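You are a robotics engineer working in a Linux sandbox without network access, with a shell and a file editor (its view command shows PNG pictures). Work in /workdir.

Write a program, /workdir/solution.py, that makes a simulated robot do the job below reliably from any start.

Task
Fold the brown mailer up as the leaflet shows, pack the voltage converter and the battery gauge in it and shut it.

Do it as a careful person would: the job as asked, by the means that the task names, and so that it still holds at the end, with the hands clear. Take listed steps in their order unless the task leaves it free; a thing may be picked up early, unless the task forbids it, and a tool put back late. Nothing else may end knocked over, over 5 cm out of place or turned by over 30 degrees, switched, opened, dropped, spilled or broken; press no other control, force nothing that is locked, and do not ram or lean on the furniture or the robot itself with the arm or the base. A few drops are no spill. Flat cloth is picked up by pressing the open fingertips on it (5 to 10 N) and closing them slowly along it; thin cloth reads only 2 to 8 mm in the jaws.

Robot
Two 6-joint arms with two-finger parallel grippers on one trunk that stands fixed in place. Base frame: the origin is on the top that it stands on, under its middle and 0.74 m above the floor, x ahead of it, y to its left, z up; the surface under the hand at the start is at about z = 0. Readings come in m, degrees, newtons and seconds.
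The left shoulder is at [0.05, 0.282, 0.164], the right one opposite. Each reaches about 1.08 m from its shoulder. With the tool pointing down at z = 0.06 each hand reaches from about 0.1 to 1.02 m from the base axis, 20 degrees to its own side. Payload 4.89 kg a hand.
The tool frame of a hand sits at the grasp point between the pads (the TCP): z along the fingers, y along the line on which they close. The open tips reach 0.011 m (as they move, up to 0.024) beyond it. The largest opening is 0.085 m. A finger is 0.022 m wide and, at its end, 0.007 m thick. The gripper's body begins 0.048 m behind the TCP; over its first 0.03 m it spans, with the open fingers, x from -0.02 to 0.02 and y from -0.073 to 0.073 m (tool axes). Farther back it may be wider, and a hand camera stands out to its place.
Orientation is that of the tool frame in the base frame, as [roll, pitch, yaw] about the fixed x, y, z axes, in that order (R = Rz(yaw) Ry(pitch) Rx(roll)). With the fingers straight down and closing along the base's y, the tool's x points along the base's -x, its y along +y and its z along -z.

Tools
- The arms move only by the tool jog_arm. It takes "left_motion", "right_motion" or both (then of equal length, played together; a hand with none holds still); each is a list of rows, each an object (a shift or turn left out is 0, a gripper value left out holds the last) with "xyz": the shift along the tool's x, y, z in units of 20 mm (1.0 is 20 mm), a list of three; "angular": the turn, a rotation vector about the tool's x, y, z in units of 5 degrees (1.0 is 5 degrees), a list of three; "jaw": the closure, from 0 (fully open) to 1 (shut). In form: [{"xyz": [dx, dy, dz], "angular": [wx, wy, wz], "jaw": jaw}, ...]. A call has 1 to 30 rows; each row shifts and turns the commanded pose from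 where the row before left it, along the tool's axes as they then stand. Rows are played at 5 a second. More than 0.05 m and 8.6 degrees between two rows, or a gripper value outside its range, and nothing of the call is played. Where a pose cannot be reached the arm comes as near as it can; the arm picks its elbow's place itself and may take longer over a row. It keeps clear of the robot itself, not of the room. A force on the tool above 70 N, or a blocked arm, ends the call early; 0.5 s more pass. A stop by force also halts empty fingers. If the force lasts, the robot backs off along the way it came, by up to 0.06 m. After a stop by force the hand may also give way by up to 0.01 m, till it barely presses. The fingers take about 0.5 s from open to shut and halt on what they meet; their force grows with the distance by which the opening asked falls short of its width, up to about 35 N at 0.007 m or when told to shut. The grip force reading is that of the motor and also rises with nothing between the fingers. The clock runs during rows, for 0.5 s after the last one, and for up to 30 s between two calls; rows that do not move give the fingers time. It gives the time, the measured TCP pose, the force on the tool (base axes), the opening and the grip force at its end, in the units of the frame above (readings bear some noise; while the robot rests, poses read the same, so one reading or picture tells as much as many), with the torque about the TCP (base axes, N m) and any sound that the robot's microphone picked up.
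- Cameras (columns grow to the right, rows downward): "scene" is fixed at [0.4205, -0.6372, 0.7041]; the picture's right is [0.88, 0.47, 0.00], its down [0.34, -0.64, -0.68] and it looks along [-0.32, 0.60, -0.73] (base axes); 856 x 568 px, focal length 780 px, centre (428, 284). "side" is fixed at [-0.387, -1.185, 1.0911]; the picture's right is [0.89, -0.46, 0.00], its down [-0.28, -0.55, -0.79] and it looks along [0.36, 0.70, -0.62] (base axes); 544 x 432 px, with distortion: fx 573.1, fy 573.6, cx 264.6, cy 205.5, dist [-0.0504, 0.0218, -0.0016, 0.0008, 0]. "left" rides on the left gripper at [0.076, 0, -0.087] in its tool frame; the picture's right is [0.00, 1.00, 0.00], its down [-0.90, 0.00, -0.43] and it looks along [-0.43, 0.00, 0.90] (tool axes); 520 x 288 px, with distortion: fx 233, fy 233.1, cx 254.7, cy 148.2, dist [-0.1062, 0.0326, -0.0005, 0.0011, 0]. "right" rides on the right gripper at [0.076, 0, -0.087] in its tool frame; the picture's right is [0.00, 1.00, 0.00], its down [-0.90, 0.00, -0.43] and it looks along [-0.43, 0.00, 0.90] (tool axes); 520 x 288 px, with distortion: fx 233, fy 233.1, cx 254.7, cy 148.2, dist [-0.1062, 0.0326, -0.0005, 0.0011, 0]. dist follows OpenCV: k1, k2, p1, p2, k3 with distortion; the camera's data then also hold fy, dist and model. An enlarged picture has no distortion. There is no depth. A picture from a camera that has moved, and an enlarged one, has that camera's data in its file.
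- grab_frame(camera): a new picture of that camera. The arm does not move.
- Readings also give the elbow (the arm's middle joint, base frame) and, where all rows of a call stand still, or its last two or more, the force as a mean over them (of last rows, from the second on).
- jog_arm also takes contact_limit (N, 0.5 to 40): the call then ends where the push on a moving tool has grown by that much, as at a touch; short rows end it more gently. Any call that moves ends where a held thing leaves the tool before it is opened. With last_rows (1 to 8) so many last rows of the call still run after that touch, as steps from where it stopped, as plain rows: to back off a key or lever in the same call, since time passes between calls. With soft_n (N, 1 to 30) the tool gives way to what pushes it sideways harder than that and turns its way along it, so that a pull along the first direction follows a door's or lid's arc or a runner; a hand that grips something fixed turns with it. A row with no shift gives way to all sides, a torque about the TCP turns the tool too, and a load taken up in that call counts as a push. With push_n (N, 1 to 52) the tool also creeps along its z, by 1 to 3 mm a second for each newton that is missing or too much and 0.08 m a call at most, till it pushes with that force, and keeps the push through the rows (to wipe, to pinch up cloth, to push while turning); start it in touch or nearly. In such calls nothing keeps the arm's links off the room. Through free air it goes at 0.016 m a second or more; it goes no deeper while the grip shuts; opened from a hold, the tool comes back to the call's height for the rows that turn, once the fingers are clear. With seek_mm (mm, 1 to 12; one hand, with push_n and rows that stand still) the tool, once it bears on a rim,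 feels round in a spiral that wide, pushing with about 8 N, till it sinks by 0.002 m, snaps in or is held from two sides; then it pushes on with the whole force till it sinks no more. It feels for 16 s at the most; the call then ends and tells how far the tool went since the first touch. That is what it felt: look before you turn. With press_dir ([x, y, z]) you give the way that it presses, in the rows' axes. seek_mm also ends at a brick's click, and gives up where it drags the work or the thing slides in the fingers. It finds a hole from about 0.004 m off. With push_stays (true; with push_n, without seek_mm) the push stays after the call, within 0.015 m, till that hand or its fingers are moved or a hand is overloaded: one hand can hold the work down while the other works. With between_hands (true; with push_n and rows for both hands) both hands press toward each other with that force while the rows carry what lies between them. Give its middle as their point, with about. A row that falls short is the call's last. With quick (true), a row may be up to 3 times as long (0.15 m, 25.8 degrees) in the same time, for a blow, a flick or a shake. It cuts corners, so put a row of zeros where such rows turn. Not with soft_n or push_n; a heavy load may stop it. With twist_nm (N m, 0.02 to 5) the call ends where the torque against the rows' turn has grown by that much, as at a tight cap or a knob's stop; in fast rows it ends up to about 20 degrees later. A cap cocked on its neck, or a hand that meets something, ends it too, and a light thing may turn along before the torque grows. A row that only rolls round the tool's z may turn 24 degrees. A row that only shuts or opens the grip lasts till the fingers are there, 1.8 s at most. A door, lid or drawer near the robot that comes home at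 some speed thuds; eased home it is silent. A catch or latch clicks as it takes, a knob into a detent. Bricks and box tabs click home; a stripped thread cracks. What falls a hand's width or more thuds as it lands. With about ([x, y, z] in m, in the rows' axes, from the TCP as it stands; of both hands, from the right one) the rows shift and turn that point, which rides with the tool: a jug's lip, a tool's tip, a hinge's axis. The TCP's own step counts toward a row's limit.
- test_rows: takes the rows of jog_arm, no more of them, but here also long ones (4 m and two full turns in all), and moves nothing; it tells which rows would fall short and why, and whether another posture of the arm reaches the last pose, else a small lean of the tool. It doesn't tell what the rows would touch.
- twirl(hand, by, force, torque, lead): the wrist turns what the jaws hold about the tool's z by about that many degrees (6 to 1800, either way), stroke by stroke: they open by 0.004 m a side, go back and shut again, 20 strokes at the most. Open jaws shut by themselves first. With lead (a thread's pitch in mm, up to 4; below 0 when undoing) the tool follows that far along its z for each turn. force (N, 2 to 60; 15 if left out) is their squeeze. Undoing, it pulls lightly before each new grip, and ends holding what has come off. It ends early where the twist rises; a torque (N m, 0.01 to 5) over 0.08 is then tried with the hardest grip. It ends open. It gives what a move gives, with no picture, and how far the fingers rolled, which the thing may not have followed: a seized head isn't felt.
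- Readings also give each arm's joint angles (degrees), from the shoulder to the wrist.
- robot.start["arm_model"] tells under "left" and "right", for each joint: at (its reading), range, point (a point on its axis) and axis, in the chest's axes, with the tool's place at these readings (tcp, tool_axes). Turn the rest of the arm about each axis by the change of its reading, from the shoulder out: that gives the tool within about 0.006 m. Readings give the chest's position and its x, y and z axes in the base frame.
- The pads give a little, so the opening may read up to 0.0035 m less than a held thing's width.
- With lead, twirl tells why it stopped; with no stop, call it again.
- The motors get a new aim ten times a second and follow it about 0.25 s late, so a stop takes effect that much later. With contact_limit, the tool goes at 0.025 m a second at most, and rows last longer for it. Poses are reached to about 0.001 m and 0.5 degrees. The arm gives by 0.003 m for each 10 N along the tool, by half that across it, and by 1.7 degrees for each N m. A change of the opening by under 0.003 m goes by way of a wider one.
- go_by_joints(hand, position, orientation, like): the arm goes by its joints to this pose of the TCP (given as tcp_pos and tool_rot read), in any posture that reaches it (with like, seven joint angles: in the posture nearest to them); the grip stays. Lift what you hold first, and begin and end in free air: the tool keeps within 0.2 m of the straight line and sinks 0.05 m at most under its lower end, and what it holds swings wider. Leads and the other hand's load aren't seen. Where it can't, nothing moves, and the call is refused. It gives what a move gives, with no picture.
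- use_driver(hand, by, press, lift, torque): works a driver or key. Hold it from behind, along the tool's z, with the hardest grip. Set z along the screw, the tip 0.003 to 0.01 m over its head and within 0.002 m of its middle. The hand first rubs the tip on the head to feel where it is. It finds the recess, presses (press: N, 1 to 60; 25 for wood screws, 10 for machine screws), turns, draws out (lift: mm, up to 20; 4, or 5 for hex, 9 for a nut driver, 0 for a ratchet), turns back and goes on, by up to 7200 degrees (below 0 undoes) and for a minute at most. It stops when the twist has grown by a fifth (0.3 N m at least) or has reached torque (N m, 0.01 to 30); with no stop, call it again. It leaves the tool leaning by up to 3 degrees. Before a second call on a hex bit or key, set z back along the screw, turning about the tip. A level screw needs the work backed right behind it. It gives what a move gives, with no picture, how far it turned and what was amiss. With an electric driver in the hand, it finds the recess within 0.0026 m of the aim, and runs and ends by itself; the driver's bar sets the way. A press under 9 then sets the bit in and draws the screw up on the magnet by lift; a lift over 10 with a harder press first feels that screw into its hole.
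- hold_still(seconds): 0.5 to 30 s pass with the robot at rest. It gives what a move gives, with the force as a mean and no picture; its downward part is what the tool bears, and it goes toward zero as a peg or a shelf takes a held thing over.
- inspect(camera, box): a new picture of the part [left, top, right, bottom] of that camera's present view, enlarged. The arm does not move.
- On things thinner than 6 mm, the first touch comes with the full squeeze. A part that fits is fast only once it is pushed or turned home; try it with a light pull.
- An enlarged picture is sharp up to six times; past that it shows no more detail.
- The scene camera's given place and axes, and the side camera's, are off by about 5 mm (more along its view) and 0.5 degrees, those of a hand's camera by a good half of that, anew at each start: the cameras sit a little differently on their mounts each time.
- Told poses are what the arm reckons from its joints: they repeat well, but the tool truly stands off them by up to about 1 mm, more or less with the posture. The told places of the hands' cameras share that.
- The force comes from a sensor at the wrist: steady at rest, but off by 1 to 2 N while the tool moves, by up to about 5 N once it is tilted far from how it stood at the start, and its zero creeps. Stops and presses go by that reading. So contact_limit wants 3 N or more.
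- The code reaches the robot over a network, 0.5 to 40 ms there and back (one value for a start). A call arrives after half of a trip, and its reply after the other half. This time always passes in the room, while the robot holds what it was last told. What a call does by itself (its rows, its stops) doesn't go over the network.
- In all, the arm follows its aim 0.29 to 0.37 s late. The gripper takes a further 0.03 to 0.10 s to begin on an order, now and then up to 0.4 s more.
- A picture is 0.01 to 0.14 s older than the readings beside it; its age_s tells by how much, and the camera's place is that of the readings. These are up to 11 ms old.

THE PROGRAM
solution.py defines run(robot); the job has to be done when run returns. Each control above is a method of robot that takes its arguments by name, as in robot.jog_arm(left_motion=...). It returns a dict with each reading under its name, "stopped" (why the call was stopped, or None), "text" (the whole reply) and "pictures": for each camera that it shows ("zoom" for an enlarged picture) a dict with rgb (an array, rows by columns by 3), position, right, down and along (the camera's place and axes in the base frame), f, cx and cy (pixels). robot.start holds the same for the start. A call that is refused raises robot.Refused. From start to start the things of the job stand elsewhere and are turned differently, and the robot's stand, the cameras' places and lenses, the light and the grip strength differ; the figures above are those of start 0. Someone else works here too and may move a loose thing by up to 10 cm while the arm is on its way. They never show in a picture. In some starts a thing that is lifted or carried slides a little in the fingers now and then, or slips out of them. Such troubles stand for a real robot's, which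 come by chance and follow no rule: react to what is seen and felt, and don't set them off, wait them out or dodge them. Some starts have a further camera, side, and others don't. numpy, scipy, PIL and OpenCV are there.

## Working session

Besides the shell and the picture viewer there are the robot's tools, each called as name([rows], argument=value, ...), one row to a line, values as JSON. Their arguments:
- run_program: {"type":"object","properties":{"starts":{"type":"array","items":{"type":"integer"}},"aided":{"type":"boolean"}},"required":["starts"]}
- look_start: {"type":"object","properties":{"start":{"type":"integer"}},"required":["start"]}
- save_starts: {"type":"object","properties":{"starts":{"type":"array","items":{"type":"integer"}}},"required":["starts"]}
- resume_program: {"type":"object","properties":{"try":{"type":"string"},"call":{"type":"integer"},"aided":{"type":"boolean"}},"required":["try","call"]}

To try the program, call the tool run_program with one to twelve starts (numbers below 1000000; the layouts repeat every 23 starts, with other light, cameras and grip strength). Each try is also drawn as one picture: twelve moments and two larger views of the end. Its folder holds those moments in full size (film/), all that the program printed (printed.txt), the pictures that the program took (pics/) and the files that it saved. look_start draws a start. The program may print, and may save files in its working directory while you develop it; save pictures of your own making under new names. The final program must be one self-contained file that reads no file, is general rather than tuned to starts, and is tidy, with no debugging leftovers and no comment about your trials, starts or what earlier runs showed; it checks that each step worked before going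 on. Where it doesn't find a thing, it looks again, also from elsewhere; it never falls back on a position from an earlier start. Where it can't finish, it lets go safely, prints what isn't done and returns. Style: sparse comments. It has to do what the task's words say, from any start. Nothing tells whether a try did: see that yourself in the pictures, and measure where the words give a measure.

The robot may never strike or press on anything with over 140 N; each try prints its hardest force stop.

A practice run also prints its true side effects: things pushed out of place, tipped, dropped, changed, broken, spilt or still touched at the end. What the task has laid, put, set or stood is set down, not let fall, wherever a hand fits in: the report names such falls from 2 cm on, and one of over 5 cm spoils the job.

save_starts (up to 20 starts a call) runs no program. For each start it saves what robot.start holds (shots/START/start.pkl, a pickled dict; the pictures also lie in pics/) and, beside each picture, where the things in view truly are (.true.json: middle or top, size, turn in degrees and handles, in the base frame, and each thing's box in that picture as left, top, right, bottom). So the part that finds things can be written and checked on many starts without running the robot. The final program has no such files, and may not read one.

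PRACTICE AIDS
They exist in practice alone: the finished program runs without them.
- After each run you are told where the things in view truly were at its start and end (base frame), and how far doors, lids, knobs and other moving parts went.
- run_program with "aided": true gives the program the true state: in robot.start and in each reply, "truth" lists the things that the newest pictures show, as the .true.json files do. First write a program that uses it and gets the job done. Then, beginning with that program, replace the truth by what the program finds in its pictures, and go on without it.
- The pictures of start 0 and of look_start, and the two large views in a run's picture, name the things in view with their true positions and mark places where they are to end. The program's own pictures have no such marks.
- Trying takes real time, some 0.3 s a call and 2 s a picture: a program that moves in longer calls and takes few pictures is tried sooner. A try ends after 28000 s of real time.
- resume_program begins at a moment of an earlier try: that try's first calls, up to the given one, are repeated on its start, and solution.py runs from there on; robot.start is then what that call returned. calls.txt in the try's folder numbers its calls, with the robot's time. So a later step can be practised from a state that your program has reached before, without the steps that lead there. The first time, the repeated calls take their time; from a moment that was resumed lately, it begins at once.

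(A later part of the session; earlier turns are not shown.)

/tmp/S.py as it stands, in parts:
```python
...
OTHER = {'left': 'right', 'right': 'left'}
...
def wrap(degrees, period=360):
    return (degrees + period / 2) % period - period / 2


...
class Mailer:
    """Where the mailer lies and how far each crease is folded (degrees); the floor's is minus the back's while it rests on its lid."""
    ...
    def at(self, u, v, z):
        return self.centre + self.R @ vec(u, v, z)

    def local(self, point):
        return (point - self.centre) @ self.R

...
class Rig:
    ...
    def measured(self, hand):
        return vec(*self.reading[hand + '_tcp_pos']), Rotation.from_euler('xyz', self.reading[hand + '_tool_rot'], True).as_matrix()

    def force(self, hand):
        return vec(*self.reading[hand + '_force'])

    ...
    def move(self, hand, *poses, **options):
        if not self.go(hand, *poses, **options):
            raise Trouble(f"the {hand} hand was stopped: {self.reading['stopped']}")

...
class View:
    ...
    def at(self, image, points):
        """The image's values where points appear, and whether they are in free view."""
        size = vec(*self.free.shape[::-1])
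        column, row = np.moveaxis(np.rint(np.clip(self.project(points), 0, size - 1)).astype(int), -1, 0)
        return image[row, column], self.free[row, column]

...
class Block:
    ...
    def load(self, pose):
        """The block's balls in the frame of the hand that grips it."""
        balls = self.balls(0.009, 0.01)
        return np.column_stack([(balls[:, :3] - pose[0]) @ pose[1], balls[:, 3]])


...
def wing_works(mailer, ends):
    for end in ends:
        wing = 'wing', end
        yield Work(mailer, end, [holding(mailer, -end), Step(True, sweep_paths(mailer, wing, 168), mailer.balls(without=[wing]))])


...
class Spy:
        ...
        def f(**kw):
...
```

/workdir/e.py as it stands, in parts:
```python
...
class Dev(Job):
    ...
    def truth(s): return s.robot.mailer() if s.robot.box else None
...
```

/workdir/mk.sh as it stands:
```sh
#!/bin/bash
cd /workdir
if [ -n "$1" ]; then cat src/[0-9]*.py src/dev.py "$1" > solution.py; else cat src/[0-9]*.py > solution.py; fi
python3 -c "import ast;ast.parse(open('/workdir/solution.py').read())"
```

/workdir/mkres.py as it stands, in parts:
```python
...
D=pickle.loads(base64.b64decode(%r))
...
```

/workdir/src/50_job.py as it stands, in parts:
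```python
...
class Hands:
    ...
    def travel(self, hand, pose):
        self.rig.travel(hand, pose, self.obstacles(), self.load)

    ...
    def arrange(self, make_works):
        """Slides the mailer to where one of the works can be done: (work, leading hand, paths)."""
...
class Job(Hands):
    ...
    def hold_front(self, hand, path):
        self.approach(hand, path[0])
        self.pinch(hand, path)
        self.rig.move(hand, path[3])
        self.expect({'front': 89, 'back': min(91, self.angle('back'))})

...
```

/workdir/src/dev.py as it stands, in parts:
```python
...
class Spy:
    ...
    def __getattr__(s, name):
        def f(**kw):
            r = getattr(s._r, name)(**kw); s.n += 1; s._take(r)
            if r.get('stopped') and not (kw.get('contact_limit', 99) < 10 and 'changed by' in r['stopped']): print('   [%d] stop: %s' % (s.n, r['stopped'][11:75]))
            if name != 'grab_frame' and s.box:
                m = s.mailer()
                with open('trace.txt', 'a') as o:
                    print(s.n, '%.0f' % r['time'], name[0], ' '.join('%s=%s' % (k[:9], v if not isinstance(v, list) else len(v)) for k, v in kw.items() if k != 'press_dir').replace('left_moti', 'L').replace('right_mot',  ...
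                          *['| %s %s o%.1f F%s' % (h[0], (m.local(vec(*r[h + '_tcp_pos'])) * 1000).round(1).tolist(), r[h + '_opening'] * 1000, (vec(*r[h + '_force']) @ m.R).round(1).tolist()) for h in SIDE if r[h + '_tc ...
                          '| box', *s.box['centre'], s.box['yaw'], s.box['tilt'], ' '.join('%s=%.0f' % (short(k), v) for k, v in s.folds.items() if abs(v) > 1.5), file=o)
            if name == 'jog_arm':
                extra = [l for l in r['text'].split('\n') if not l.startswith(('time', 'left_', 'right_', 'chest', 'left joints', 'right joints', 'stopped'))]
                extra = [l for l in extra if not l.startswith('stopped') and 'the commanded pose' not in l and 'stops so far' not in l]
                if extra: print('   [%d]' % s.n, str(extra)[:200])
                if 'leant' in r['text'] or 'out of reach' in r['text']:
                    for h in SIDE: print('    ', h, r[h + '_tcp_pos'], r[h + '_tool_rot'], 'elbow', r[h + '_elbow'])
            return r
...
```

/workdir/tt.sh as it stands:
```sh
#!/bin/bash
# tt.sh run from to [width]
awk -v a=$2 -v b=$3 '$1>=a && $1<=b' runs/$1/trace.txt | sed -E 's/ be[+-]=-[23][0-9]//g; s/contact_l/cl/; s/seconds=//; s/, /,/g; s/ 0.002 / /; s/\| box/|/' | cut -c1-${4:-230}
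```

run_program(starts=[23,27,30,31,33,34,35,39], aided=true)

```text
start 23: the program ran to its end; ended at 1142 s after 356 calls; force stops 0; side effects: post mailer front is still touched; post mailer flap is still touched; picture: runs/060_start23/film.png
truly, at the start (base frame, m): brown mailer middle [0.148, 0.132, 0.002], turned -64.0 degrees; voltage converter middle [0.207, -0.283, 0.012], turned 102.0 degrees; brown mailer inside top [0.151, 0.133, 0.003], turned -64.0 degrees; battery gauge middle [0.107, -0.103, 0.009], turned 23.0 degrees; mailer leaflet middle [0.51, 0.003, 0.133], turned -88.0 degrees; brown mailer tuck flap middle [0.36, 0.235, 0.002], turned to -0.0 degrees (shut 90.0, open 0.0); brown mailer lid middle [0.292, 0.202, 0.002], turned to -0.0 degrees (shut 90.0, open 0.0); brown mailer right lid wing middle [0.335, 0.113, 0.002], turned to 0.0 degrees (shut 90.0, open 0.0); brown mailer left lid wing middle [0.249, 0.29, 0.002], turned to 0.0 degrees (shut 90.0, open 0.0); brown mailer back wall middle [0.221, 0.167, 0.002], turned to -0.0 degrees (shut 90.0, open 0.0)
truly, at the end (base frame, m): brown mailer middle [0.333, -0.175, 0.002], turned -62.0 degrees; voltage converter middle [0.207, -0.283, 0.012], turned 102.0 degrees; brown mailer inside top [0.336, -0.173, 0.003], turned -62.0 degrees; battery gauge middle [0.013, -0.118, 0.009], turned 28.0 degrees; brown mailer front wall middle [0.287, -0.2, 0.031], turned to 88.9 degrees (shut 90.0, open 0.0); brown mailer tuck flap middle [0.422, -0.128, 0.178], turned to -2.4 degrees (shut 90.0, open 0.0); brown mailer right front ear middle [0.337, -0.295, 0.03], turned to -0.9 degrees (shut 90.0, open 0.0); brown mailer right outer wall middle [0.388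, -0.279, 0.002], turned to 0.2 degrees (shut 90.0, open 0.0); brown mailer lid middle [0.399, -0.14, 0.107], turned to -11.7 degrees (shut 90.0, open 0.0); brown mailer back wall middle [0.381, -0.149, 0.031], turned to 82.8 degrees (shut 90.0, open 0.0); brown mailer left lid wing middle [0.353, -0.053, 0.107], turned to 0.0 degrees (shut 90.0, open 0.0); brown mailer right back ear middle [0.431, -0.245, 0.03], turned to 2.8 degrees (shut 90.0, open 0.0); brown mailer right wall top middle [0.404, -0.308, 0.002], turned to 0.3 degrees (shut 90.0, open 0.0); brown mailer left front ear middle [0.266, -0.113, 0.03], turned to 87.5 degrees (shut 90.0, open 0.0); brown mailer right lid wing middle [0.422, -0.223, 0.114], turned to 69.5 degrees (shut 90.0, open 0.0); blue parts tray middle [0.168, -0.264, 0.006], turned -81.0 degrees
truly, parts that move: brown mailer tuck flap turns from 90 (shut) to 0 (open) degrees: -0 at the start, -2.4 to 2.6 on the way, -2.4 at the end; brown mailer lid turns from 90 (shut) to 0 (open) degrees: -0 at the start, -20.9 to 5.2 on the way, -11.7 at the end; brown mailer right lid wing turns from 90 (shut) to 0 (open) degrees: 0 at the start, 0 to 122.2 on the way, 69.5 at the end; brown mailer left lid wing turns from 90 (shut) to 0 (open) degrees: 0 at the start, 0 to 0.1 on the way, 0 at the end; brown mailer back wall turns from 90 (shut) to 0 (open) degrees: -0 at the start, -0.1 to 155 on the way, 82.8 at the end; brown mailer left back ear turns from 90 (shut) to 0 (open) degrees: 0 at the start, -54.3 to 154.1 on the way, 88.4 at the end; brown mailer right back ear turns from 90 (shut) to 0 (open) degrees: 0 at the start, -54.3 to 24.8 on the way, 2.8 at the end; brown mailer left outer wall turns from 90 (shut) to 0 (open) degrees: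 -0 at the start, -0.1 to 3.1 on the way, 0.4 at the end
FAIL RuntimeError("the left hand was stopped: stopped in row 8 (left hand): the force on the tool changed by as much as was asked; the commanded pose now lies on the row's line, as far along as the tool got")

start 27: the program ran to its end; ended at 1955 s after 650 calls; force stops 1, the hardest at 75 N; side effects: none; picture: runs/060_start27/film.png
truly, at the start (base frame, m): brown mailer middle [0.16, -0.118, 0.002], turned 92.0 degrees; voltage converter middle [0.209, 0.29, 0.008], turned 167.0 degrees; brown mailer inside top [0.156, -0.118, 0.003], turned 92.0 degrees; battery gauge middle [0.005, 0.219, 0.013], turned 75.0 degrees; brown mailer front wall middle [0.24, -0.115, 0.002], turned to 0.0 degrees (shut 90.0, open 0.0); brown mailer left front ear middle [0.244, -0.222, 0.002], turned to -0.0 degrees (shut 90.0, open 0.0); brown mailer right front ear middle [0.235, -0.007, 0.002], turned to -0.0 degrees (shut 90.0, open 0.0)
truly, at the end (base frame, m): brown mailer middle [0.241, 0.028, 0.002], turned -86.0 degrees; voltage converter middle [0.254, 0.0, 0.011], turned 8.0 degrees; brown mailer inside top [0.245, 0.029, 0.003], turned -86.0 degrees; battery gauge middle [0.243, 0.063, 0.012], turned 4.0 degrees
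truly, parts that move: brown mailer front wall turns from 90 (shut) to 0 (open) degrees: 0 at the start, 0 to 134.3 on the way, 89.1 at the end; brown mailer left front ear turns from 90 (shut) to 0 (open) degrees: -0 at the start, -0.3 to 153 on the way, 89.4 at the end; brown mailer right front ear turns from 90 (shut) to 0 (open) degrees: -0 at the start, -0.3 to 153.3 on the way, 89.4 at the end; brown mailer right inner wall turns from 90 (shut) to 0 (open) degrees: -0 at the start, -0 to 110.1 on the way, 88.2 at the end; brown mailer right wall top turns from 90 (shut) to 0 (open) degrees: -0 at the start, -0 to 92.4 on the way, 91.1 at the end; brown mailer right outer wall turns from 90 (shut) to 0 (open) degrees: -0 at the start, -0 to 90.4 on the way, 89.5 at the end; brown mailer right back ear turns from 90 (shut) to 0 (open) degrees: 0 at the start, -58.4 to 158.2 on the way, 89.5 at the end; brown mailer back wall turns from 90 (shut) to 0 (open) degrees: -0 at the start, -0.5 to 156.2 on the way, 91.3 at the end
DONE

start 30: the program ran to its end; ended at 2153 s after 729 calls; force stops 0; side effects: none; picture: runs/060_start30/film.png
truly, at the start (base frame, m): brown mailer middle [0.203, -0.1, 0.002], turned 106.0 degrees; voltage converter middle [0.005, 0.221, 0.012], turned 52.0 degrees; brown mailer inside top [0.199, -0.101, 0.003], turned 106.0 degrees; battery gauge middle [0.11, 0.249, 0.013], turned 31.0 degrees; brown mailer front wall middle [0.28, -0.077, 0.002], turned to 0.0 degrees (shut 90.0, open 0.0); brown mailer left front ear middle [0.309, -0.181, 0.002], turned to -0.0 degrees (shut 90.0, open 0.0); brown mailer right front ear middle [0.249, 0.026, 0.002], turned to -0.0 degrees (shut 90.0, open 0.0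); burnt brushplate middle [0.05, 0.76, 0.008], turned 102.0 degrees; brown mailer left outer wall middle [0.236, -0.213, 0.002], turned to -0.0 degrees (shut 90.0, open 0.0); brown mailer right outer wall middle [0.169, 0.013, 0.002], turned to -0.0 degrees (shut 90.0, open 0.0); brown mailer left wall top middle [0.245, -0.245, 0.002], turned to -0.0 degrees (shut 90.0, open 0.0); brown mailer right wall top middle [0.16, 0.045, 0.002], turned to -0.0 degrees (shut 90.0, open 0.0); brown mailer left inner wall middle [0.254, -0.275, 0.002], turned to -0.0 degrees (shut 90.0, open 0.0); brown mailer right inner wall middle [0.151, 0.076, 0.002], turned to -0.0 degrees (shut 90.0, open 0.0)
truly, at the end (base frame, m): brown mailer middle [0.211, 0.064, 0.002], turned 177.0 degrees; voltage converter middle [0.24, 0.054, 0.011], turned -96.0 degrees; brown mailer inside top [0.211, 0.06, 0.003], turned 177.0 degrees; battery gauge middle [0.183, 0.058, 0.012], turned -92.0 degrees
truly, parts that move: brown mailer front wall turns from 90 (shut) to 0 (open) degrees: 0 at the start, 0 to 135.3 on the way, 89.1 at the end; brown mailer left front ear turns from 90 (shut) to 0 (open) degrees: -0 at the start, -1.8 to 153.5 on the way, 89.4 at the end; brown mailer right front ear turns from 90 (shut) to 0 (open) degrees: -0 at the start, -1.8 to 152.3 on the way, 89.4 at the end; brown mailer left outer wall turns from 90 (shut) to 0 (open) degrees: -0 at the start, -0 to 90.3 on the way, 89.5 at the end; brown mailer right outer wall turns from 90 (shut) to 0 (open) degrees: -0 at the start, -2.7 to 90.4 on the way, 89.6 at the end; brown mailer left wall top turns from 90 (shut) to 0 (open) degrees: -0 at the start, -0 to 96.4 on the way, 93.9 at the end; brown mailer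 right wall top turns from 90 (shut) to 0 (open) degrees: -0 at the start, -0.9 to 80.7 on the way, 80.7 at the end; brown mailer left inner wall turns from 90 (shut) to 0 (open) degrees: -0 at the start, -0 to 110.1 on the way, 85.4 at the end
DONE

start 31: the program ran to its end; ended at 1884 s after 623 calls; force stops 1, the hardest at 70 N; side effects: none; picture: runs/060_start31/film.png
truly, at the start (base frame, m): brown mailer middle [0.141, -0.189, 0.002], turned 109.0 degrees; voltage converter middle [0.069, 0.195, 0.012], turned 134.0 degrees; brown mailer inside top [0.137, -0.19, 0.003], turned 109.0 degrees; battery gauge middle [0.172, 0.049, 0.009], turned 113.0 degrees
truly, at the end (base frame, m): brown mailer middle [0.247, 0.05, 0.002], turned 176.0 degrees; voltage converter middle [0.222, 0.044, 0.011], turned -93.0 degrees; brown mailer inside top [0.247, 0.046, 0.003], turned 176.0 degrees; battery gauge middle [0.278, 0.044, 0.012], turned 87.0 degrees
truly, parts that move: brown mailer right front ear turns from 90 (shut) to 0 (open) degrees: 0 at the start, -0.5 to 152.1 on the way, 89.4 at the end; brown mailer front wall turns from 90 (shut) to 0 (open) degrees: -0 at the start, -0 to 134.4 on the way, 89.1 at the end; brown mailer right outer wall turns from 90 (shut) to 0 (open) degrees: 0 at the start, 0 to 90.4 on the way, 89.6 at the end; brown mailer right wall top turns from 90 (shut) to 0 (open) degrees: 0 at the start, -0.1 to 94.7 on the way, 94.1 at the end; brown mailer right inner wall turns from 90 (shut) to 0 (open) degrees: 0 at the start, 0 to 109.2 on the way, 85.1 at the end; brown mailer right back ear turns from 90 (shut) to 0 (open) degrees: 0 at the start, -50.7 to 154.6 on the way, 89.5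 at the end; brown mailer left front ear turns from 90 (shut) to 0 (open) degrees: -0 at the start, -0.5 to 155 on the way, 89.4 at the end; brown mailer left outer wall turns from 90 (shut) to 0 (open) degrees: -0 at the start, -0.1 to 90 on the way, 89.5 at the end
DONE

start 33: the program ran to its end; ended at 1819 s after 587 calls; force stops 0; side effects: none; picture: runs/060_start33/film.png
truly, at the start (base frame, m): brown mailer middle [0.199, -0.084, 0.002], turned 76.0 degrees; voltage converter middle [0.018, 0.273, 0.012], turned 75.0 degrees; brown mailer inside top [0.195, -0.083, 0.003], turned 76.0 degrees; battery gauge middle [0.229, 0.236, 0.009], turned -60.0 degrees; brown mailer right front ear middle [0.302, 0.001, 0.002], turned to -0.0 degrees (shut 90.0, open 0.0); brown mailer front wall middle [0.277, -0.104, 0.002], turned to 0.0 degrees (shut 90.0, open 0.0); brown mailer right wall top middle [0.235, 0.062, 0.002], turned to -0.0 degrees (shut 90.0, open 0.0); brown mailer right outer wall middle [0.228, 0.03, 0.002], turned to -0.0 degrees (shut 90.0, open 0.0); brown mailer right inner wall middle [0.243, 0.093, 0.002], turned to -0.0 degrees (shut 90.0, open 0.0); brown mailer left front ear middle [0.25, -0.208, 0.002], turned to -0.0 degrees (shut 90.0, open 0.0)
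truly, at the end (base frame, m): brown mailer middle [0.188, -0.044, 0.002], turned 2.0 degrees; voltage converter middle [0.158, -0.039, 0.011], turned 85.0 degrees; brown mailer inside top [0.188, -0.04, 0.003], turned 2.0 degrees; battery gauge middle [0.217, -0.036, 0.012], turned -89.0 degrees
truly, parts that move: brown mailer right front ear turns from 90 (shut) to 0 (open) degrees: -0 at the start, -1.2 to 155 on the way, 89.4 at the end; brown mailer front wall turns from 90 (shut) to 0 (open) degrees: 0 at the start, 0 to 134.9 on the way, 90.8 at the end; brown mailer right wall top turns from 90 (shut) to 0 (open) degrees: -0 at the start, -0 to 94 on the way, 92.3 at the end; brown mailer right outer wall turns from 90 (shut) to 0 (open) degrees: -0 at the start, -0 to 90.3 on the way, 89.5 at the end; brown mailer right inner wall turns from 90 (shut) to 0 (open) degrees: -0 at the start, -0 to 109.9 on the way, 87 at the end; brown mailer left front ear turns from 90 (shut) to 0 (open) degrees: -0 at the start, -1.2 to 148.8 on the way, 89.5 at the end; brown mailer right back ear turns from 90 (shut) to 0 (open) degrees: 0 at the start, -57.8 to 157.6 on the way, 89.4 at the end; brown mailer right lid wing turns from 90 (shut) to 0 (open) degrees: 0 at the start, 0 to 159.6 on the way, 92 at the end
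DONE

start 34: the program ran to its end; ended at 2210 s after 724 calls; force stops 0; side effects: none; picture: runs/060_start34/film.png
truly, at the start (base frame, m): brown mailer middle [0.107, -0.147, 0.002], turned 98.0 degrees; voltage converter middle [0.028, 0.278, 0.012], turned 31.0 degrees; brown mailer inside top [0.103, -0.148, 0.003], turned 98.0 degrees; battery gauge middle [0.236, 0.065, 0.009], turned 79.0 degrees; brown mailer left front ear middle [0.202, -0.242, 0.002], turned to -0.0 degrees (shut 90.0, open 0.0)
truly, at the end (base frame, m): brown mailer middle [0.183, 0.091, 0.002], turned 136.0 degrees; voltage converter middle [0.152, 0.102, 0.011], turned -132.0 degrees; brown mailer inside top [0.18, 0.088, 0.003], turned 136.0 degrees; battery gauge middle [0.199, 0.068, 0.012], turned 46.0 degrees
truly, parts that move: brown mailer left front ear turns from 90 (shut) to 0 (open) degrees: -0 at the start, -1.7 to 152.7 on the way, 89.4 at the end; brown mailer right inner wall turns from 90 (shut) to 0 (open) degrees: 0 at the start, 0 to 109.3 on the way, 93.3 at the end; brown mailer right front ear turns from 90 (shut) to 0 (open) degrees: 0 at the start, -1.7 to 152.6 on the way, 89.4 at the end; brown mailer right wall top turns from 90 (shut) to 0 (open) degrees: 0 at the start, 0 to 87.6 on the way, 86 at the end; brown mailer front wall turns from 90 (shut) to 0 (open) degrees: 0 at the start, 0 to 135.2 on the way, 89.1 at the end; brown mailer right outer wall turns from 90 (shut) to 0 (open) degrees: 0 at the start, 0 to 90 on the way, 89.5 at the end; brown mailer right back ear turns from 90 (shut) to 0 (open) degrees: 0 at the start, -57.2 to 156.5 on the way, 89.5 at the end; brown mailer left outer wall turns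 from 90 (shut) to 0 (open) degrees: -0 at the start, -0.1 to 90.1 on the way, 89.5 at the end
DONE

start 35: the program ran to its end; ended at 2445 s after 749 calls; force stops 0; side effects: none; picture: runs/060_start35/film.png
truly, at the start (base frame, m): brown mailer middle [0.143, -0.165, 0.002], turned 104.0 degrees; voltage converter middle [0.242, 0.158, 0.008], turned 65.0 degrees; brown mailer inside top [0.139, -0.166, 0.003], turned 104.0 degrees; battery gauge middle [0.059, 0.246, 0.013], turned 23.0 degrees; brown mailer left front ear middle [0.247, -0.249, 0.002], turned to -0.0 degrees (shut 90.0, open 0.0); brown mailer front wall middle [0.221, -0.145, 0.002], turned to 0.0 degrees (shut 90.0, open 0.0); brown mailer left inner wall middle [0.188, -0.342, 0.002], turned to -0.0 degrees (shut 90.0, open 0.0)
truly, at the end (base frame, m): brown mailer middle [0.237, -0.048, 0.002], turned -3.0 degrees; voltage converter middle [0.262, -0.043, 0.011], turned -92.0 degrees; brown mailer inside top [0.237, -0.044, 0.003], turned -3.0 degrees; battery gauge middle [0.3, -0.043, 0.012], turned 88.0 degrees
truly, parts that move: brown mailer left front ear turns from 90 (shut) to 0 (open) degrees: -0 at the start, -1.5 to 152.2 on the way, 89.5 at the end; brown mailer front wall turns from 90 (shut) to 0 (open) degrees: 0 at the start, 0 to 135.1 on the way, 90.3 at the end; brown mailer left inner wall turns from 90 (shut) to 0 (open) degrees: -0 at the start, -0 to 110.9 on the way, 97.5 at the end; brown mailer right inner wall turns from 90 (shut) to 0 (open) degrees: -0 at the start, -0.4 to 110.5 on the way, 97.9 at the end; brown mailer right front ear turns from 90 (shut) to 0 (open) degrees: -0 at the start, -1.5 to 152.9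 on the way, 89.5 at the end; brown mailer right wall top turns from 90 (shut) to 0 (open) degrees: -0 at the start, -0.9 to 82.3 on the way, 81.3 at the end; brown mailer right outer wall turns from 90 (shut) to 0 (open) degrees: -0 at the start, -0 to 90 on the way, 89.6 at the end; brown mailer right back ear turns from 90 (shut) to 0 (open) degrees: 0 at the start, -57.3 to 157.4 on the way, 89.5 at the end
FAIL Trouble('shutting the lid did not work')

start 39: the program ran to its end; ended at 289 s after 98 calls; force stops 0; side effects: none; picture: runs/060_start39/film.png
truly, at the start (base frame, m): brown mailer middle [0.14, 0.082, 0.002], turned -101.0 degrees; voltage converter middle [0.01, -0.227, 0.008], turned 84.0 degrees; brown mailer inside top [0.144, 0.082, 0.003], turned -101.0 degrees; battery gauge middle [0.011, -0.129, 0.009], turned 178.0 degrees; mailer leaflet middle [0.496, 0.098, 0.134], turned -88.0 degrees; blue parts tray middle [0.191, -0.259, 0.006], turned -59.0 degrees; brown mailer tuck flap middle [0.372, 0.036, 0.002], turned to -0.1 degrees (shut 90.0, open 0.0); brown mailer right lid wing middle [0.278, -0.046, 0.002], turned to -0.0 degrees (shut 90.0, open 0.0); brown mailer left lid wing middle [0.317, 0.148, 0.002], turned to 0.0 degrees (shut 90.0, open 0.0); brown mailer lid middle [0.297, 0.051, 0.002], turned to 0.0 degrees (shut 90.0, open 0.0)
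truly, at the end (base frame, m): brown mailer middle [0.14, 0.136, 0.002], turned -110.0 degrees; voltage converter middle [0.01, -0.227, 0.008], turned 84.0 degrees; brown mailer inside top [0.144, 0.134, 0.003], turned -110.0 degrees; battery gauge middle [0.301, -0.32, 0.009], turned 45.0 degrees
truly, parts that move: brown mailer tuck flap turns from 90 (shut) to 0 (open) degrees: -0.1 at the start, -0.1 to -0.1 on the way, -0.1 at the end; brown mailer right lid wing turns from 90 (shut) to 0 (open) degrees: -0 at the start, -0 to -0 on the way, 0 at the end; brown mailer left lid wing turns from 90 (shut) to 0 (open) degrees: 0 at the start, 0 to 0.1 on the way, 0.1 at the end; brown mailer lid turns from 90 (shut) to 0 (open) degrees: 0 at the start, 0 to 0 on the way, 0 at the end; brown mailer left back ear turns from 90 (shut) to 0 (open) degrees: 0 at the start, 0 to 0.2 on the way, 0.2 at the end; brown mailer left wall top turns from 90 (shut) to 0 (open) degrees: 0 at the start, 0 to 0 on the way, -0 at the end; brown mailer left outer wall turns from 90 (shut) to 0 (open) degrees: 0 at the start, 0 to 0.1 on the way, 0.1 at the end; brown mailer left inner wall turns from 90 (shut) to 0 (open) degrees: 0 at the start, 0 to 0 on the way, -0 at the end
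FAIL RuntimeError('the hands find no room to work')
```

```bash
cd /workdir; for s in 23 39; do echo "== $s"; ./lg.sh 060_start$s 0 140; done; echo == 35; ./lg.sh 060_start35 330 140
```

```text
== 23
[23] survey err 0.8 -0.5 -0.1 agree 0.24 leaf [0.41 0. 2. ] [-0.05 0.626] things 2
[26] thing ([-1, -1], 1) close 0.84 ([-1, 0], 1)
clearing the work place: the fingers did not close on the thing ; [66] P l0 r8 75,0 ; [99] P l-1 r11 0,6 ; [123] slide ; [139] P l-1 r12 0,48
[148] ['the left upper arm leant on something, up to 8 N']
left [0.1614, 0.1661, 0.1206] [-137.8, 0.0, 125.8] elbow [-0.1141, 0.4309, 0.5521]
right [0.2779, 0.1232, 0.0274] [159.9, 18.8, -57.5] elbow [0.2062, -0.261, 0.53]
[150] ['the left upper arm leant on something, up to 6 N']
left [0.1105, 0.1294, 0.0841] [-173.1, 0.2, 126.0] elbow [-0.062, 0.539, 0.5541]
right [0.278, 0.1232, 0.0273] [159.9, 18.8, -57.5] elbow [0.2062, -0.261, 0.53] ; [165] slide ; [176] P r1 r13 5,24 ; [206] slide ; [220] P r1 r3 6,0,2,0,0,11
rolling the ends: an ear is not folded in
[261] seen err 0.3 -1.2 -0.2 moved 16 -1 -1 agree 0.22 | true front=80 lid=-7 be+=3 w+=70 | est lid=0 fe+=17 be+=-15 w+=0 ; [261] slide
[276] seen err 0.2 0.1 0.1 moved 0 1 -0 agree 0.20 | true lid=-7 fe+=-1 be+=3 w+=70 | est lid=0 fe+=17 be+=-15 w+=0 ; [276] P l-1 r12 0,0,0,0,0,0
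[306] seen err 0.9 -0.7 0.7 moved 0 0 0 agree 0.22 | true front=80 lid=-9 fe+=-1 be+=3 w+=70 | est lid=0 fe+=9 be+=10 w+=0 ; [306] P l-1 r14 0,0,0,0
[328] seen err 1.0 -0.1 0.3 moved 1 0 -0 agree 0.22 | true front=81 back=82 lid=-9 fe+=-1 be+=3 w+=70 | est lid=0 be+=10 w+=0 ; [328] P l-1 r14 0,0,0,0
[348] seen err 1.2 -0.4 0.9 moved 1 1 0 agree 0.22 | true front=81 back=82 lid=-9 be+=3 w+=70 | est lid=0 be+=10 w+=0 ; [348] P l-1 r14 0,0,0,0
logged:2076 < do:1916 < do:2078 < run:2084
== 39
[24] survey err -0.3 0.3 -0.3 agree 0.26 leaf [0.4 0.1 2. ] [-0.05 0.63] things 2
[27] thing ([1, 1], -1) close 0.75 ([1, 0], -1) ; [39] slide
[61] seen err 0.7 0.6 -0.6 moved -34 -12 9 agree 0.30 | true | est
prying up the front wall: the hands find no room to work
logged:2076 < do:1916 < do:2078 < run:2084
[98] FAIL RuntimeError('the hands find no room to work')
== 35
[342] P l0 r7 3
[345] thing ([-2, -1], 0) close 0.89 ([-1, -1], 0)
[373] stock [[0.058, 0.248]] [-23]
[377] thing ([0, 2], -2) close 0.88 ([-1, -1], -2) ; [395] P l0 r3 0
[398] thing ([-1, -1], 0) close 0.88 ([-1, -1], 0)
[426] stock [] [-23, 29] ; [434] P r1 r19 2,0 ; [456] slide ; [471] P l-1 r11 4,2
[494] seen err 0.7 -2.0 0.8 moved -11 -2 2 agree 0.31 | true lid=15 flap=31 w-=53 | est back=90 lid=0 flap=0 w-=44 ; [494] slide
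[511] seen err -0.4 -0.9 0.2 moved 0 0 -0 agree 0.33 | true back=82 lid=13 flap=30 w-=53 | est flap=0 w-=44 ; [511] P l-1 r20 6,0
[532] seen err 0.1 -0.7 0.3 moved 1 -0 0 agree 0.37 | true flap=30 | est flap=0 ; [532] slide
[551] seen err -1.8 1.0 0.1 moved -0 1 0 agree 0.26 | true flap=30 | est flap=0 ; [551] P l1 r11 4,2 ; [583] P l1 r10 5,0
[615] seen err -1.2 -1.3 -0.3 moved -2 -1 -0 agree 0.37 | true back=91 lid=78 flap=99 | est flap=110 ; [615] P l1 r15 3,10,4
[646] seen err -1.6 0.4 -0.2 moved -6 -2 -1 agree 0.31 | true flap=100 | est lid=64 flap=112 ; [646] P l1 r8 5,0
[686] seen err -0.5 0.7 -0.3 moved -16 28 13 agree 0.39 | true lid=78 flap=100 | est ; [686] P l1 r10 3,2,4
shutting the lid: the hands find no room to work
[724] seen err -0.5 2.1 0.3 moved -2 2 0 agree 0.40 | true | est
shutting the lid: the hands find no room to work
[732] seen err -0.2 2.2 0.1 moved -1 2 0 agree 0.41 | true | est
shutting the lid: the hands find no room to work
[740] seen err -0.2 2.3 0.2 moved -0 2 0 agree 0.41 | true | est
shutting the lid: the hands find no room to work
[749] seen err -0.2 2.7 0.0 moved -0 2 0 agree 0.40 | true | est
do:1925 < do:2078 < run:2084
[749] FAIL Trouble('shutting the lid did not work') front=90 back=91 lid=78 flap=100 o+=90 fe+=90 be+=90 w+=89 o-=90 fe-=90 be-=90 w-=92
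```

```bash
cd /workdir; for s in 27 30 31 33 34; do echo "== $s"; ./lg.sh 060_start$s 0 120 | sed -E 's/ ; \[[0-9]+\] slide//g; s/ ; \[[0-9]+\] P [^;]*//g' | grep -vE "survey|thing \(|stock|^left|^right" | sed -E 's/(DONE.*flap=[0-9]+).*/\1/; s/agree //; s/seen err/e/'; done
```

```text
== 27
packing: the fingers did not close on the thing
[502] stop: row 23 (left hand): F passed its limit at 75
bending the wings: the left hand was stopped: stopped in row 23 (left hand): F passed its limit at 75 N (the readings ar
[521] e -0.8 -0.6 -0.6 moved -34 13 -6 0.41 | true lid=8 w-=37 | est; [560] P r1 r15 6,2; [618] P r1 r12 9,2,0
[650] DONE front=89 back=91 lid=91 flap=88
== 30
[153] e 0.5 0.1 -0.5 moved 1 2 -0 0.37 | true | est front=62; [240] P r1 r17 0,0,0,0,0,0
rolling the ends: the wall's tab did not click home
[304] e -0.6 -2.0 -0.2 moved -6 -0 -1 0.35 | true o+=0 t+=0 i+=0 fe+=88 | est
[408] e -0.1 -2.0 0.1 moved 1 -1 0 0.37 | true | est
[436] e -0.0 -2.3 0.1 moved -0 -2 0 0.37 | true | est
[459] e -0.4 -2.0 0.6 moved -3 -1 0 0.36 | true | est
[539] e -2.3 -1.1 -0.3 moved -9 0 -1 0.37 | true back=91 lid=13 w-=27 | est; [576] P l-1 r16 6,0; [665] P r-1 r8 2,4
[729] DONE front=89 back=91 lid=91 flap=88
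== 31
[82] e 0.2 -1.2 0.5 moved 10 -11 -1 0.27 | true | est
[88] stop: row 7 (right hand): F passed its limit at 70
[105] e -0.2 -1.3 0.6 moved 15 -16 1 0.33 | true | est; [142] P l1 r20 0,56; [230] P l1 r18 0,3,0,0,0,0; [360] P l0 r6 0
[623] DONE front=89 back=91 lid=91 flap=88
== 33
[58] e 2.1 -0.6 -0.1 moved 1 -3 -0 0.28 | true | est
[82] e 2.5 0.0 0.0 moved 2 -1 -0 0.26 | true | est; [126] P r1 r15 0,20
[151] e -1.0 -2.3 -0.1 moved 0 2 1 0.30 | true | est; [235] P r1 r18 0,0,0,0,0,0
[448] e -0.5 -0.0 0.4 moved -25 1 0 0.41 | true w-=38 | est; [493] P l1 r16 6,2
[558] e -0.1 2.3 1.4 moved -4 9 5 0.42 | true | est
[587] e 0.5 2.8 -0.8 moved -0 -3 -2 0.41 | true | est
[587] DONE front=91 back=90 lid=93 flap=87
== 34
[179] e -0.2 0.5 -0.3 moved 0 1 -0 0.34 | true | est front=87; [236] P l-1 r3 6,0,0,0,0,11
[512] e 0.6 -1.8 -0.1 moved -9 0 0 0.42 | true back=91 lid=10 w-=27 | est
[557] e 0.3 -2.1 -0.1 moved -1 0 -0 0.38 | true | est
[586] e 1.8 -2.2 0.0 moved 1 -0 -0 0.39 | true | est; [649] P l1 r9 8,0
[679] e -1.1 -1.2 -0.1 moved -4 11 5 0.45 | true | est
shutting the lid: nothing under the hand that should press on the mailer
[724] e -1.0 -0.7 -0.7 moved -8 -2 -2 0.40 | true | est
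[724] DONE front=89 back=91 lid=91 flap=88
```

```bash
cd /workdir; grep -A3 "bending the wings" runs/060_start33/log.txt | grep -E "plan|slide|seen" | cut -c1-110; ./tt.sh 060_start33 428 438 400 | sed -E 's/ (ow|t|i|fe|be|o)[+-]=[-0-9]+//g' | cut -c1-190; python3 - <<'EOF'
import pickle,glob
for p in sorted(glob.glob('runs/060_start33/d*.pkl'))[28:36]:
    d=pickle.load(open(p,'rb')); print(p[-16:],[round(x,3) for x in d['prior'][:3]],{k:round(d['prior'][3][k]) for k in ('back','lid','front',('wing',1),('wing',-1))}.values(),{k:round(d['truth'][3][k]) for k in ('back','lid','front',('wing',1),('wing',-1))}.values())
EOF
```

```text
[356] t=1065   plan right 1 room 19 [0, 0] cpu 0
[376] t=1131   seen err -0.3 0.4 0.2  moved 5 -0 0 agree 0.40 | true lid=12 w+=49 | est 
[376] t=1131   plan right 1 room 16 [0, 0] cpu 0
[402] t=1220   seen err -0.6 -0.7 0.1  moved -1 -0 0 agree 0.42 | true lid=9 | est 
[402] t=1220   slide right [ 0.2411 -0.007 ] 284.0874942454765
[418] t=1265   seen err -0.9 0.1 0.3  moved -1 1 0 agree 0.42 | true  | est 
[418] t=1265   plan left -1 room 17 [6, 0] cpu 9
[448] t=1356   plan left -1 room 14 [4, 0] cpu 0
[476] t=1442   seen err -0.8 0.1 0.3  moved -1 1 0 agree 0.41 | true  | est 
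428 1296 j L=9  | l [-173.0,5.4,113.7] o84.8 F[0.5,-0.2,-0.1] | r [10.8,-51.3,50.1] o2.8 F[0.5,-0.5,-0.3] | 0.245 -0.031 0.009 -76.0 5 front=89 w+=92 back=91 lid=13 w-=38
429 1298 j R=2  | l [-174.0,5.8,113.7] o85.2 F[0.4,-0.4,-0.3] | r [9.9,-51.0,50.1] o30.0 F[0.2,-0.4,-0.1] | 0.245 -0.032 -76.0 0 front=89 w+=92 back=91 lid=13 w-=38
430 1299 j R=3  | l [-173.9,5.7,113.7] o85.2 F[0.3,-0.5,-0.5] | r [10.2,-51.7,105.2] o30.0 F[0.1,-0.1,-0.6] | 0.245 -0.032 -76.0 0 front=89 w+=92 back=91 lid=13 w-=38
431 1305 j L=20  | r [10.4,-51.8,104.9] o30.0 F[0.3,-0.4,-0.3] | 0.245 -0.032 -76.0 0 front=89 w+=92 back=91 lid=13 w-=38
432 1310 j R=22  | 0.245 -0.032 -76.0 0 front=89 w+=92 back=91 lid=13 w-=38
433 1315 j L=20  | l [-99.1,-22.0,296.0] o84.8 F[0.6,-0.4,-0.1] | 0.245 -0.032 -76.0 0 front=89 w+=92 back=91 lid=12 w-=38
434 1316 j L=1  | l [-98.3,-21.5,297.3] o85.2 F[0.3,-0.2,-0.2] | 0.245 -0.032 -76.0 0 front=89 w+=92 back=91 lid=12 w-=38
436 1321 j L=20  | 0.245 -0.032 -76.0 0 front=89 w+=92 back=91 lid=12 w-=38
437 1325 j R=18  | r [99.9,10.6,278.9] o85.2 F[-0.7,-0.4,-0.6] | 0.245 -0.032 -76.0 0 front=89 w+=92 back=91 lid=12 w-=38
/d29_confirm.pkl [np.float64(0.234), np.float64(0.019), np.float64(309.271)] dict_values([86, 0, 89, 0, 0]) dict_values([87, 0, 89, 0, 0])
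3/d30_locate.pkl [np.float64(0.234), np.float64(0.019), np.float64(309.271)] dict_values([86, 0, 89, 93, 0]) dict_values([91, 12, 88, 49, 0])
/d31_confirm.pkl [np.float64(0.231), np.float64(0.023), np.float64(309.219)] dict_values([90, 14, 89, 48, 0]) dict_values([91, 12, 88, 49, 0])
3/d32_locate.pkl [np.float64(0.231), np.float64(0.023), np.float64(309.219)] dict_values([90, 14, 89, 93, 0]) dict_values([91, 9, 89, 92, 0])
/d33_confirm.pkl [np.float64(0.231), np.float64(0.023), np.float64(309.087)] dict_values([89, 10, 89, 94, 0]) dict_values([91, 9, 89, 92, 0])
3/d34_locate.pkl [np.float64(0.241), np.float64(-0.007), np.float64(284.087)] dict_values([89, 10, 89, 94, 0]) dict_values([91, 9, 89, 92, 0])
/d35_confirm.pkl [np.float64(0.24), np.float64(-0.007), np.float64(284.335)] dict_values([90, 9, 89, 94, 0]) dict_values([91, 9, 89, 92, 0])
3/d36_locate.pkl [np.float64(0.24), np.float64(-0.007), np.float64(284.335)] dict_values([90, 9, 89, 94, 93]) dict_values([91, 12, 89, 92, 38])
```

```bash
cd /workdir; cat > b1.py <<'EOF'
def body(job):
    rig = job.rig; job.packed = {1: 0, 2: 0}
    job.mailer = Mailer(*D['prior'])
    work, hand, (hold, path) = job.arrange(lambda mailer: wing_works(mailer, [1]))
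    job.hold_front(OTHER[hand], hold)
    job.travel(hand, path[0]); m = job.mailer
    for k in range(1, 14):
        rig.move(hand, path[k], step=.01)
        p = job.robot.grab_frame(camera='scene')['pictures']['scene']; q = job.robot.grab_frame(camera=hand)
        t = job.truth(); f = t.folds
        print(k, (rig.force(hand) @ m.R).round(1), (t.local(rig.measured(hand)[0]) * 1000).round(), 'w %.0f lid %.0f back %.0f' % (f['wing', 1], f['lid'], f['back']), 'dyaw %.0f' % wrap(t.yaw - m.yaw), job.robot.box['tilt'])
        if k in (2, 5, 8, 11):
            c = (m.at(.08, .03, .11) - p['position']); x, y = p['cx'] + p['f'] * (c @ p['right']) / (c @ p['along']), p['cy'] + p['f'] * (c @ p['down']) / (c @ p['along'])
            z = job.robot.inspect(camera='scene', box=[int(x - 90), int(y - 100), int(x + 90), int(y + 80)])['pictures']['zoom']['rgb']
            cv2.imwrite('z%02d.png' % k, cv2.resize(z[..., ::-1], (380, 380), interpolation=cv2.INTER_AREA)); cv2.imwrite('h%02d.png' % k, q['pictures'][hand]['rgb'][..., ::-1])
EOF
python3 mkres.py 060_start33 29 b1.py
```

```text
(no output)
```

resume_program(try="060_start33", call=356, aided=true)

```text
start 33: the program ran to its end; ended at 1085 s after 14 calls; force stops 0; side effects: post mailer front is still touched; picture: runs/061_start33/film.png
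truly, at the start (base frame, m): brown mailer middle [0.199, -0.084, 0.002], turned 76.0 degrees; voltage converter middle [0.018, 0.273, 0.012], turned 75.0 degrees; brown mailer inside top [0.195, -0.083, 0.003], turned 76.0 degrees; battery gauge middle [0.229, 0.236, 0.009], turned -60.0 degrees; brown mailer right front ear middle [0.302, 0.001, 0.002], turned to -0.0 degrees (shut 90.0, open 0.0); brown mailer front wall middle [0.277, -0.104, 0.002], turned to 0.0 degrees (shut 90.0, open 0.0); brown mailer right wall top middle [0.235, 0.062, 0.002], turned to -0.0 degrees (shut 90.0, open 0.0); brown mailer right outer wall middle [0.228, 0.03, 0.002], turned to -0.0 degrees (shut 90.0, open 0.0); brown mailer right inner wall middle [0.243, 0.093, 0.002], turned to -0.0 degrees (shut 90.0, open 0.0); brown mailer left front ear middle [0.25, -0.208, 0.002], turned to -0.0 degrees (shut 90.0, open 0.0)
truly, at the end (base frame, m): brown mailer middle [0.234, 0.017, 0.002], turned -51.0 degrees; voltage converter middle [0.219, 0.044, 0.011], turned 35.0 degrees; brown mailer inside top [0.237, 0.02, 0.003], turned -51.0 degrees; battery gauge middle [0.255, -0.001, 0.012], turned -142.0 degrees; brown mailer front wall middle [0.194, -0.016, 0.031], turned to 88.9 degrees (shut 90.0, open 0.0); brown mailer left front ear middle [0.157, 0.065, 0.03], turned to 89.4 degrees (shut 90.0, open 0.0); brown mailer left inner wall middle [0.182, 0.08, 0.033], turned to 97.1 degrees (shut 90.0, open 0.0); brown mailer right lid wing middle [0.341, -0.022, 0.111], turned to 0.0 degrees (shut 90.0, open 0.0); brown mailer left wall top middle [0.18, 0.083, 0.061], turned to 82.2 degrees (shut 90.0, open 0.0); brown mailer left outer wall middle [0.178, 0.086, 0.031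], turned to 89.5 degrees (shut 90.0, open 0.0); brown mailer left back ear middle [0.203, 0.103, 0.031], turned to 89.4 degrees (shut 90.0, open 0.0); brown mailer back wall middle [0.275, 0.051, 0.031], turned to 86.6 degrees (shut 90.0, open 0.0); brown mailer right back ear middle [0.312, -0.029, 0.031], turned to 89.4 degrees (shut 90.0, open 0.0); brown mailer right wall top middle [0.288, -0.048, 0.061], turned to 82.3 degrees (shut 90.0, open 0.0); brown mailer right outer wall middle [0.29, -0.051, 0.031], turned to 89.5 degrees (shut 90.0, open 0.0); brown mailer right inner wall middle [0.285, -0.045, 0.033], turned to 96.9 degrees (shut 90.0, open 0.0)
truly, parts that move: brown mailer right front ear turns from 90 (shut) to 0 (open) degrees: -0 at the start, -1.2 to 155 on the way, 89.4 at the end; brown mailer front wall turns from 90 (shut) to 0 (open) degrees: 0 at the start, 0 to 134.9 on the way, 88.9 at the end; brown mailer right wall top turns from 90 (shut) to 0 (open) degrees: -0 at the start, -0 to 82.3 on the way, 82.3 at the end; brown mailer right outer wall turns from 90 (shut) to 0 (open) degrees: -0 at the start, -0 to 90.3 on the way, 89.5 at the end; brown mailer right inner wall turns from 90 (shut) to 0 (open) degrees: -0 at the start, -0 to 109.9 on the way, 96.9 at the end; brown mailer left front ear turns from 90 (shut) to 0 (open) degrees: -0 at the start, -1.2 to 148.8 on the way, 89.4 at the end; brown mailer right back ear turns from 90 (shut) to 0 (open) degrees: 0 at the start, -57.8 to 157.6 on the way, 89.4 at the end; brown mailer right lid wing turns from 90 (shut) to 0 (open) degrees: 0 at the start, 0 to 0 on the way, 0 at the end
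FAIL KeyError('time')
```

```bash
cd /workdir; r=$(ls -d runs/* | tail -1); cut -c1-130 $r/log.txt; python3 -c "
import cv2,glob,numpy as np
Z=[cv2.imread(f) for f in sorted(glob.glob('$r/z??.png'))]; H=[cv2.resize(cv2.imread(f),(380,210)) for f in sorted(glob.glob('$r/h??.png'))]
cv2.imwrite('v.png',np.vstack([np.hstack(Z),np.hstack(H)]))"
```

```text
[0] t=1065   plan right 1 room 19 [0, 0] cpu 0
1 [-1.1  1.4  0. ] [156.  86. 106.] w 0 lid -0 back 87 dyaw -0 0
2 [-1.1  1.7 -0.6] [161.  79. 107.] w 0 lid -0 back 87 dyaw -0 0
f:1972 < body:2105 < run:2115
[14] t=1085 FAIL KeyError('time') front=89 back=87 o+=90 t+=82 i+=97 fe+=89 be+=89 o-=90 t-=82 i-=97 fe-=89 be-=89Traceback (most recent call last):
  File "<string>", line 4, in <module>
    cv2.imwrite('v.png',np.vstack([np.hstack(Z),np.hstack(H)]))
                                   ~~~~~~~~~^^^
    return _nx.concatenate(arrs, 1, dtype=dtype, casting=casting)
           ~~~~~~~~~~~~~~~^^^^^^^^^^^^^^^^^^^^^^^^^^^^^^^^^^^^^^^
ValueError: need at least one array to concatenate
```

View /workdir/v.png

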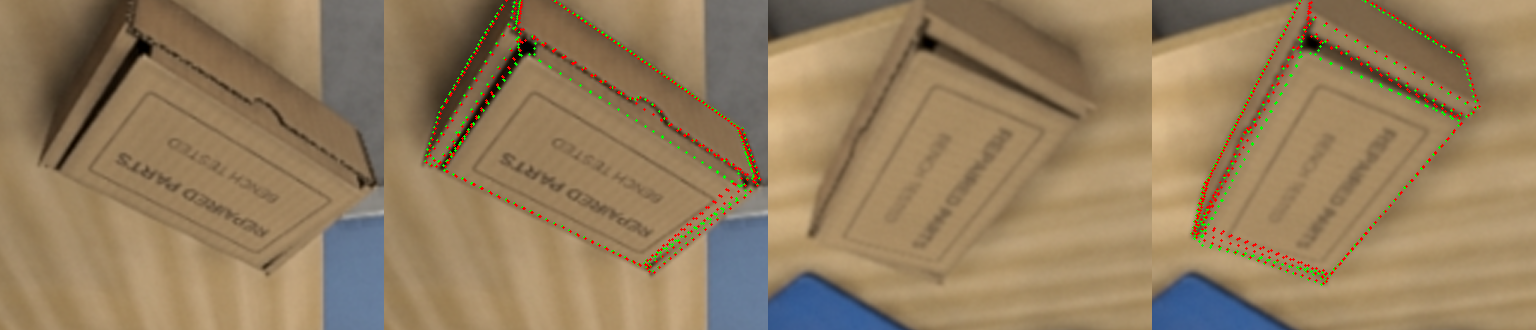

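```bash
cd /workdir; sed -i "s/if name != 'grab_frame' and s.box:/if name not in ('grab_frame', 'inspect') and s.box:/" src/dev.py; python3 mkres.py 060_start33 29 b1.py
```

```text
(no output)
```

resume_program(try="060_start33", call=356, aided=true)

```text
start 33: the program ran to its end; ended at 1096 s after 50 calls; force stops 0; side effects: post mailer front is still touched; post mailer lid is still touched; post mailer right dust is still touched; picture: runs/062_start33/film.png
truly, at the start (base frame, m): brown mailer middle [0.199, -0.084, 0.002], turned 76.0 degrees; voltage converter middle [0.018, 0.273, 0.012], turned 75.0 degrees; brown mailer inside top [0.195, -0.083, 0.003], turned 76.0 degrees; battery gauge middle [0.229, 0.236, 0.009], turned -60.0 degrees; brown mailer right front ear middle [0.302, 0.001, 0.002], turned to -0.0 degrees (shut 90.0, open 0.0); brown mailer front wall middle [0.277, -0.104, 0.002], turned to 0.0 degrees (shut 90.0, open 0.0); brown mailer right wall top middle [0.235, 0.062, 0.002], turned to -0.0 degrees (shut 90.0, open 0.0); brown mailer right outer wall middle [0.228, 0.03, 0.002], turned to -0.0 degrees (shut 90.0, open 0.0); brown mailer right inner wall middle [0.243, 0.093, 0.002], turned to -0.0 degrees (shut 90.0, open 0.0); brown mailer left front ear middle [0.25, -0.208, 0.002], turned to -0.0 degrees (shut 90.0, open 0.0)
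truly, at the end (base frame, m): brown mailer middle [0.234, 0.021, 0.011], turned -49.0 degrees; voltage converter middle [0.216, 0.048, 0.018], turned 37.0 degrees; brown mailer inside top [0.237, 0.024, 0.012], turned -49.0 degrees; battery gauge middle [0.255, 0.005, 0.024], turned -140.0 degrees; brown mailer front wall middle [0.193, -0.011, 0.039], turned to 90.8 degrees (shut 90.0, open 0.0); brown mailer right lid wing middle [0.288, -0.027, 0.115], turned to 77.3 degrees (shut 90.0, open 0.0); brown mailer right wall top middle [0.285, -0.039, 0.078], turned to 84.6 degrees (shut 90.0, open 0.0); brown mailer left inner wall middle [0.178, 0.084, 0.034], turned to 97.2 degrees (shut 90.0, open 0.0); brown mailer left wall top middle [0.173, 0.088, 0.062], turned to 82.1 degrees (shut 90.0, open 0.0); brown mailer left outer wall middle [0.173, 0.089, 0.032], turned to 89.6 degrees (shut 90.0, open 0.0); brown mailer right outer wall middle [0.289, -0.043, 0.049], turned to 89.6 degrees (shut 90.0, open 0.0); brown mailer right back ear middle [0.309, -0.022, 0.047], turned to 89.5 degrees (shut 90.0, open 0.0); brown mailer right inner wall middle [0.285, -0.038, 0.049], turned to 94.7 degrees (shut 90.0, open 0.0); brown mailer left back ear middle [0.197, 0.105, 0.031], turned to 89.5 degrees (shut 90.0, open 0.0); brown mailer right front ear middle [0.266, -0.06, 0.046], turned to 89.5 degrees (shut 90.0, open 0.0); brown mailer lid middle [0.248, 0.047, 0.116], turned to 21.7 degrees (shut 90.0, open 0.0)
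truly, parts that move: brown mailer right front ear turns from 90 (shut) to 0 (open) degrees: -0 at the start, -0 to 89.5 on the way, 89.5 at the end; brown mailer front wall turns from 90 (shut) to 0 (open) degrees: 0 at the start, 0 to 90.9 on the way, 90.8 at the end; brown mailer right wall top turns from 90 (shut) to 0 (open) degrees: -0 at the start, -0 to 84.6 on the way, 84.6 at the end; brown mailer right outer wall turns from 90 (shut) to 0 (open) degrees: -0 at the start, -0 to 89.6 on the way, 89.6 at the end; brown mailer right inner wall turns from 90 (shut) to 0 (open) degrees: -0 at the start, -0 to 97 on the way, 94.7 at the end; brown mailer left front ear turns from 90 (shut) to 0 (open) degrees: -0 at the start, -0 to 89.5 on the way, 89.5 at the end; brown mailer left wall top turns from 90 (shut) to 0 (open) degrees: 82.2 at the start, 82.1 to 82.2 on the way, 82.1 at the end; brown mailer left inner wall turns from 90 (shut) to 0 (open) degrees: 97.1 at the start, 97.1 to 97.2 on the way, 97.2 at the end
DONE
```

```bash
cd /workdir; r=$(ls -d runs/* | tail -1); cut -c1-130 $r/log.txt; python3 -c "
import cv2,glob,numpy as np
Z=[cv2.imread(f) for f in sorted(glob.glob('$r/z??.png'))]; H=[cv2.resize(cv2.imread(f),(380,210)) for f in sorted(glob.glob('$r/h??.png'))]
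cv2.imwrite('v.png',np.vstack([np.hstack(Z),np.hstack(H)]))"
```

```text
[0] t=1065   plan right 1 room 19 [0, 0] cpu 0
1 [-0.7  1.8 -0.3] [156.  85. 106.] w 0 lid -0 back 87 dyaw -0 0
2 [-1.   1.7 -0.3] [160.  79. 106.] w 0 lid -0 back 87 dyaw -0 0
3 [-1.   1.8 -0.3] [163.  72. 107.] w 0 lid -0 back 87 dyaw -0 0
4 [-0.8  3.  -0.4] [164.  66. 107.] w 4 lid 2 back 87 dyaw -0 0
5 [-1.7  2.8  0. ] [164.  61. 108.] w 7 lid 3 back 88 dyaw -1 0
6 [-0.   3.1 -0.4] [163.  50. 109.] w 9 lid 4 back 91 dyaw -0 0
7 [0.8 3.8 0. ] [160.  46. 109.] w 14 lid 7 back 91 dyaw -1 1
8 [0.8 3.1 0.4] [155.  39. 110.] w 23 lid 8 back 91 dyaw -1 2
9 [ 1.7  3.  -0.4] [150.  31. 111.] w 36 lid 8 back 91 dyaw -0 2
10 [ 3.4  2.9 -0.4] [143.  26. 112.] w 49 lid 8 back 91 dyaw -0 2
11 [7.1 2.2 0. ] [137.  19. 113.] w 64 lid 8 back 91 dyaw 1 3
12 [9.9 1.  1.5] [132.  15. 115.] w 75 lid 8 back 91 dyaw 2 4
13 [14.   2.   4.9] [127.  15. 117.] w 77 lid 22 back 91 dyaw 2 6
[50] t=1096 DONE front=91 back=91 lid=22 o+=90 t+=85 i+=95 fe+=90 be+=90 w+=77 o-=90 t-=82 i-=97 fe-=90 be-=90
```

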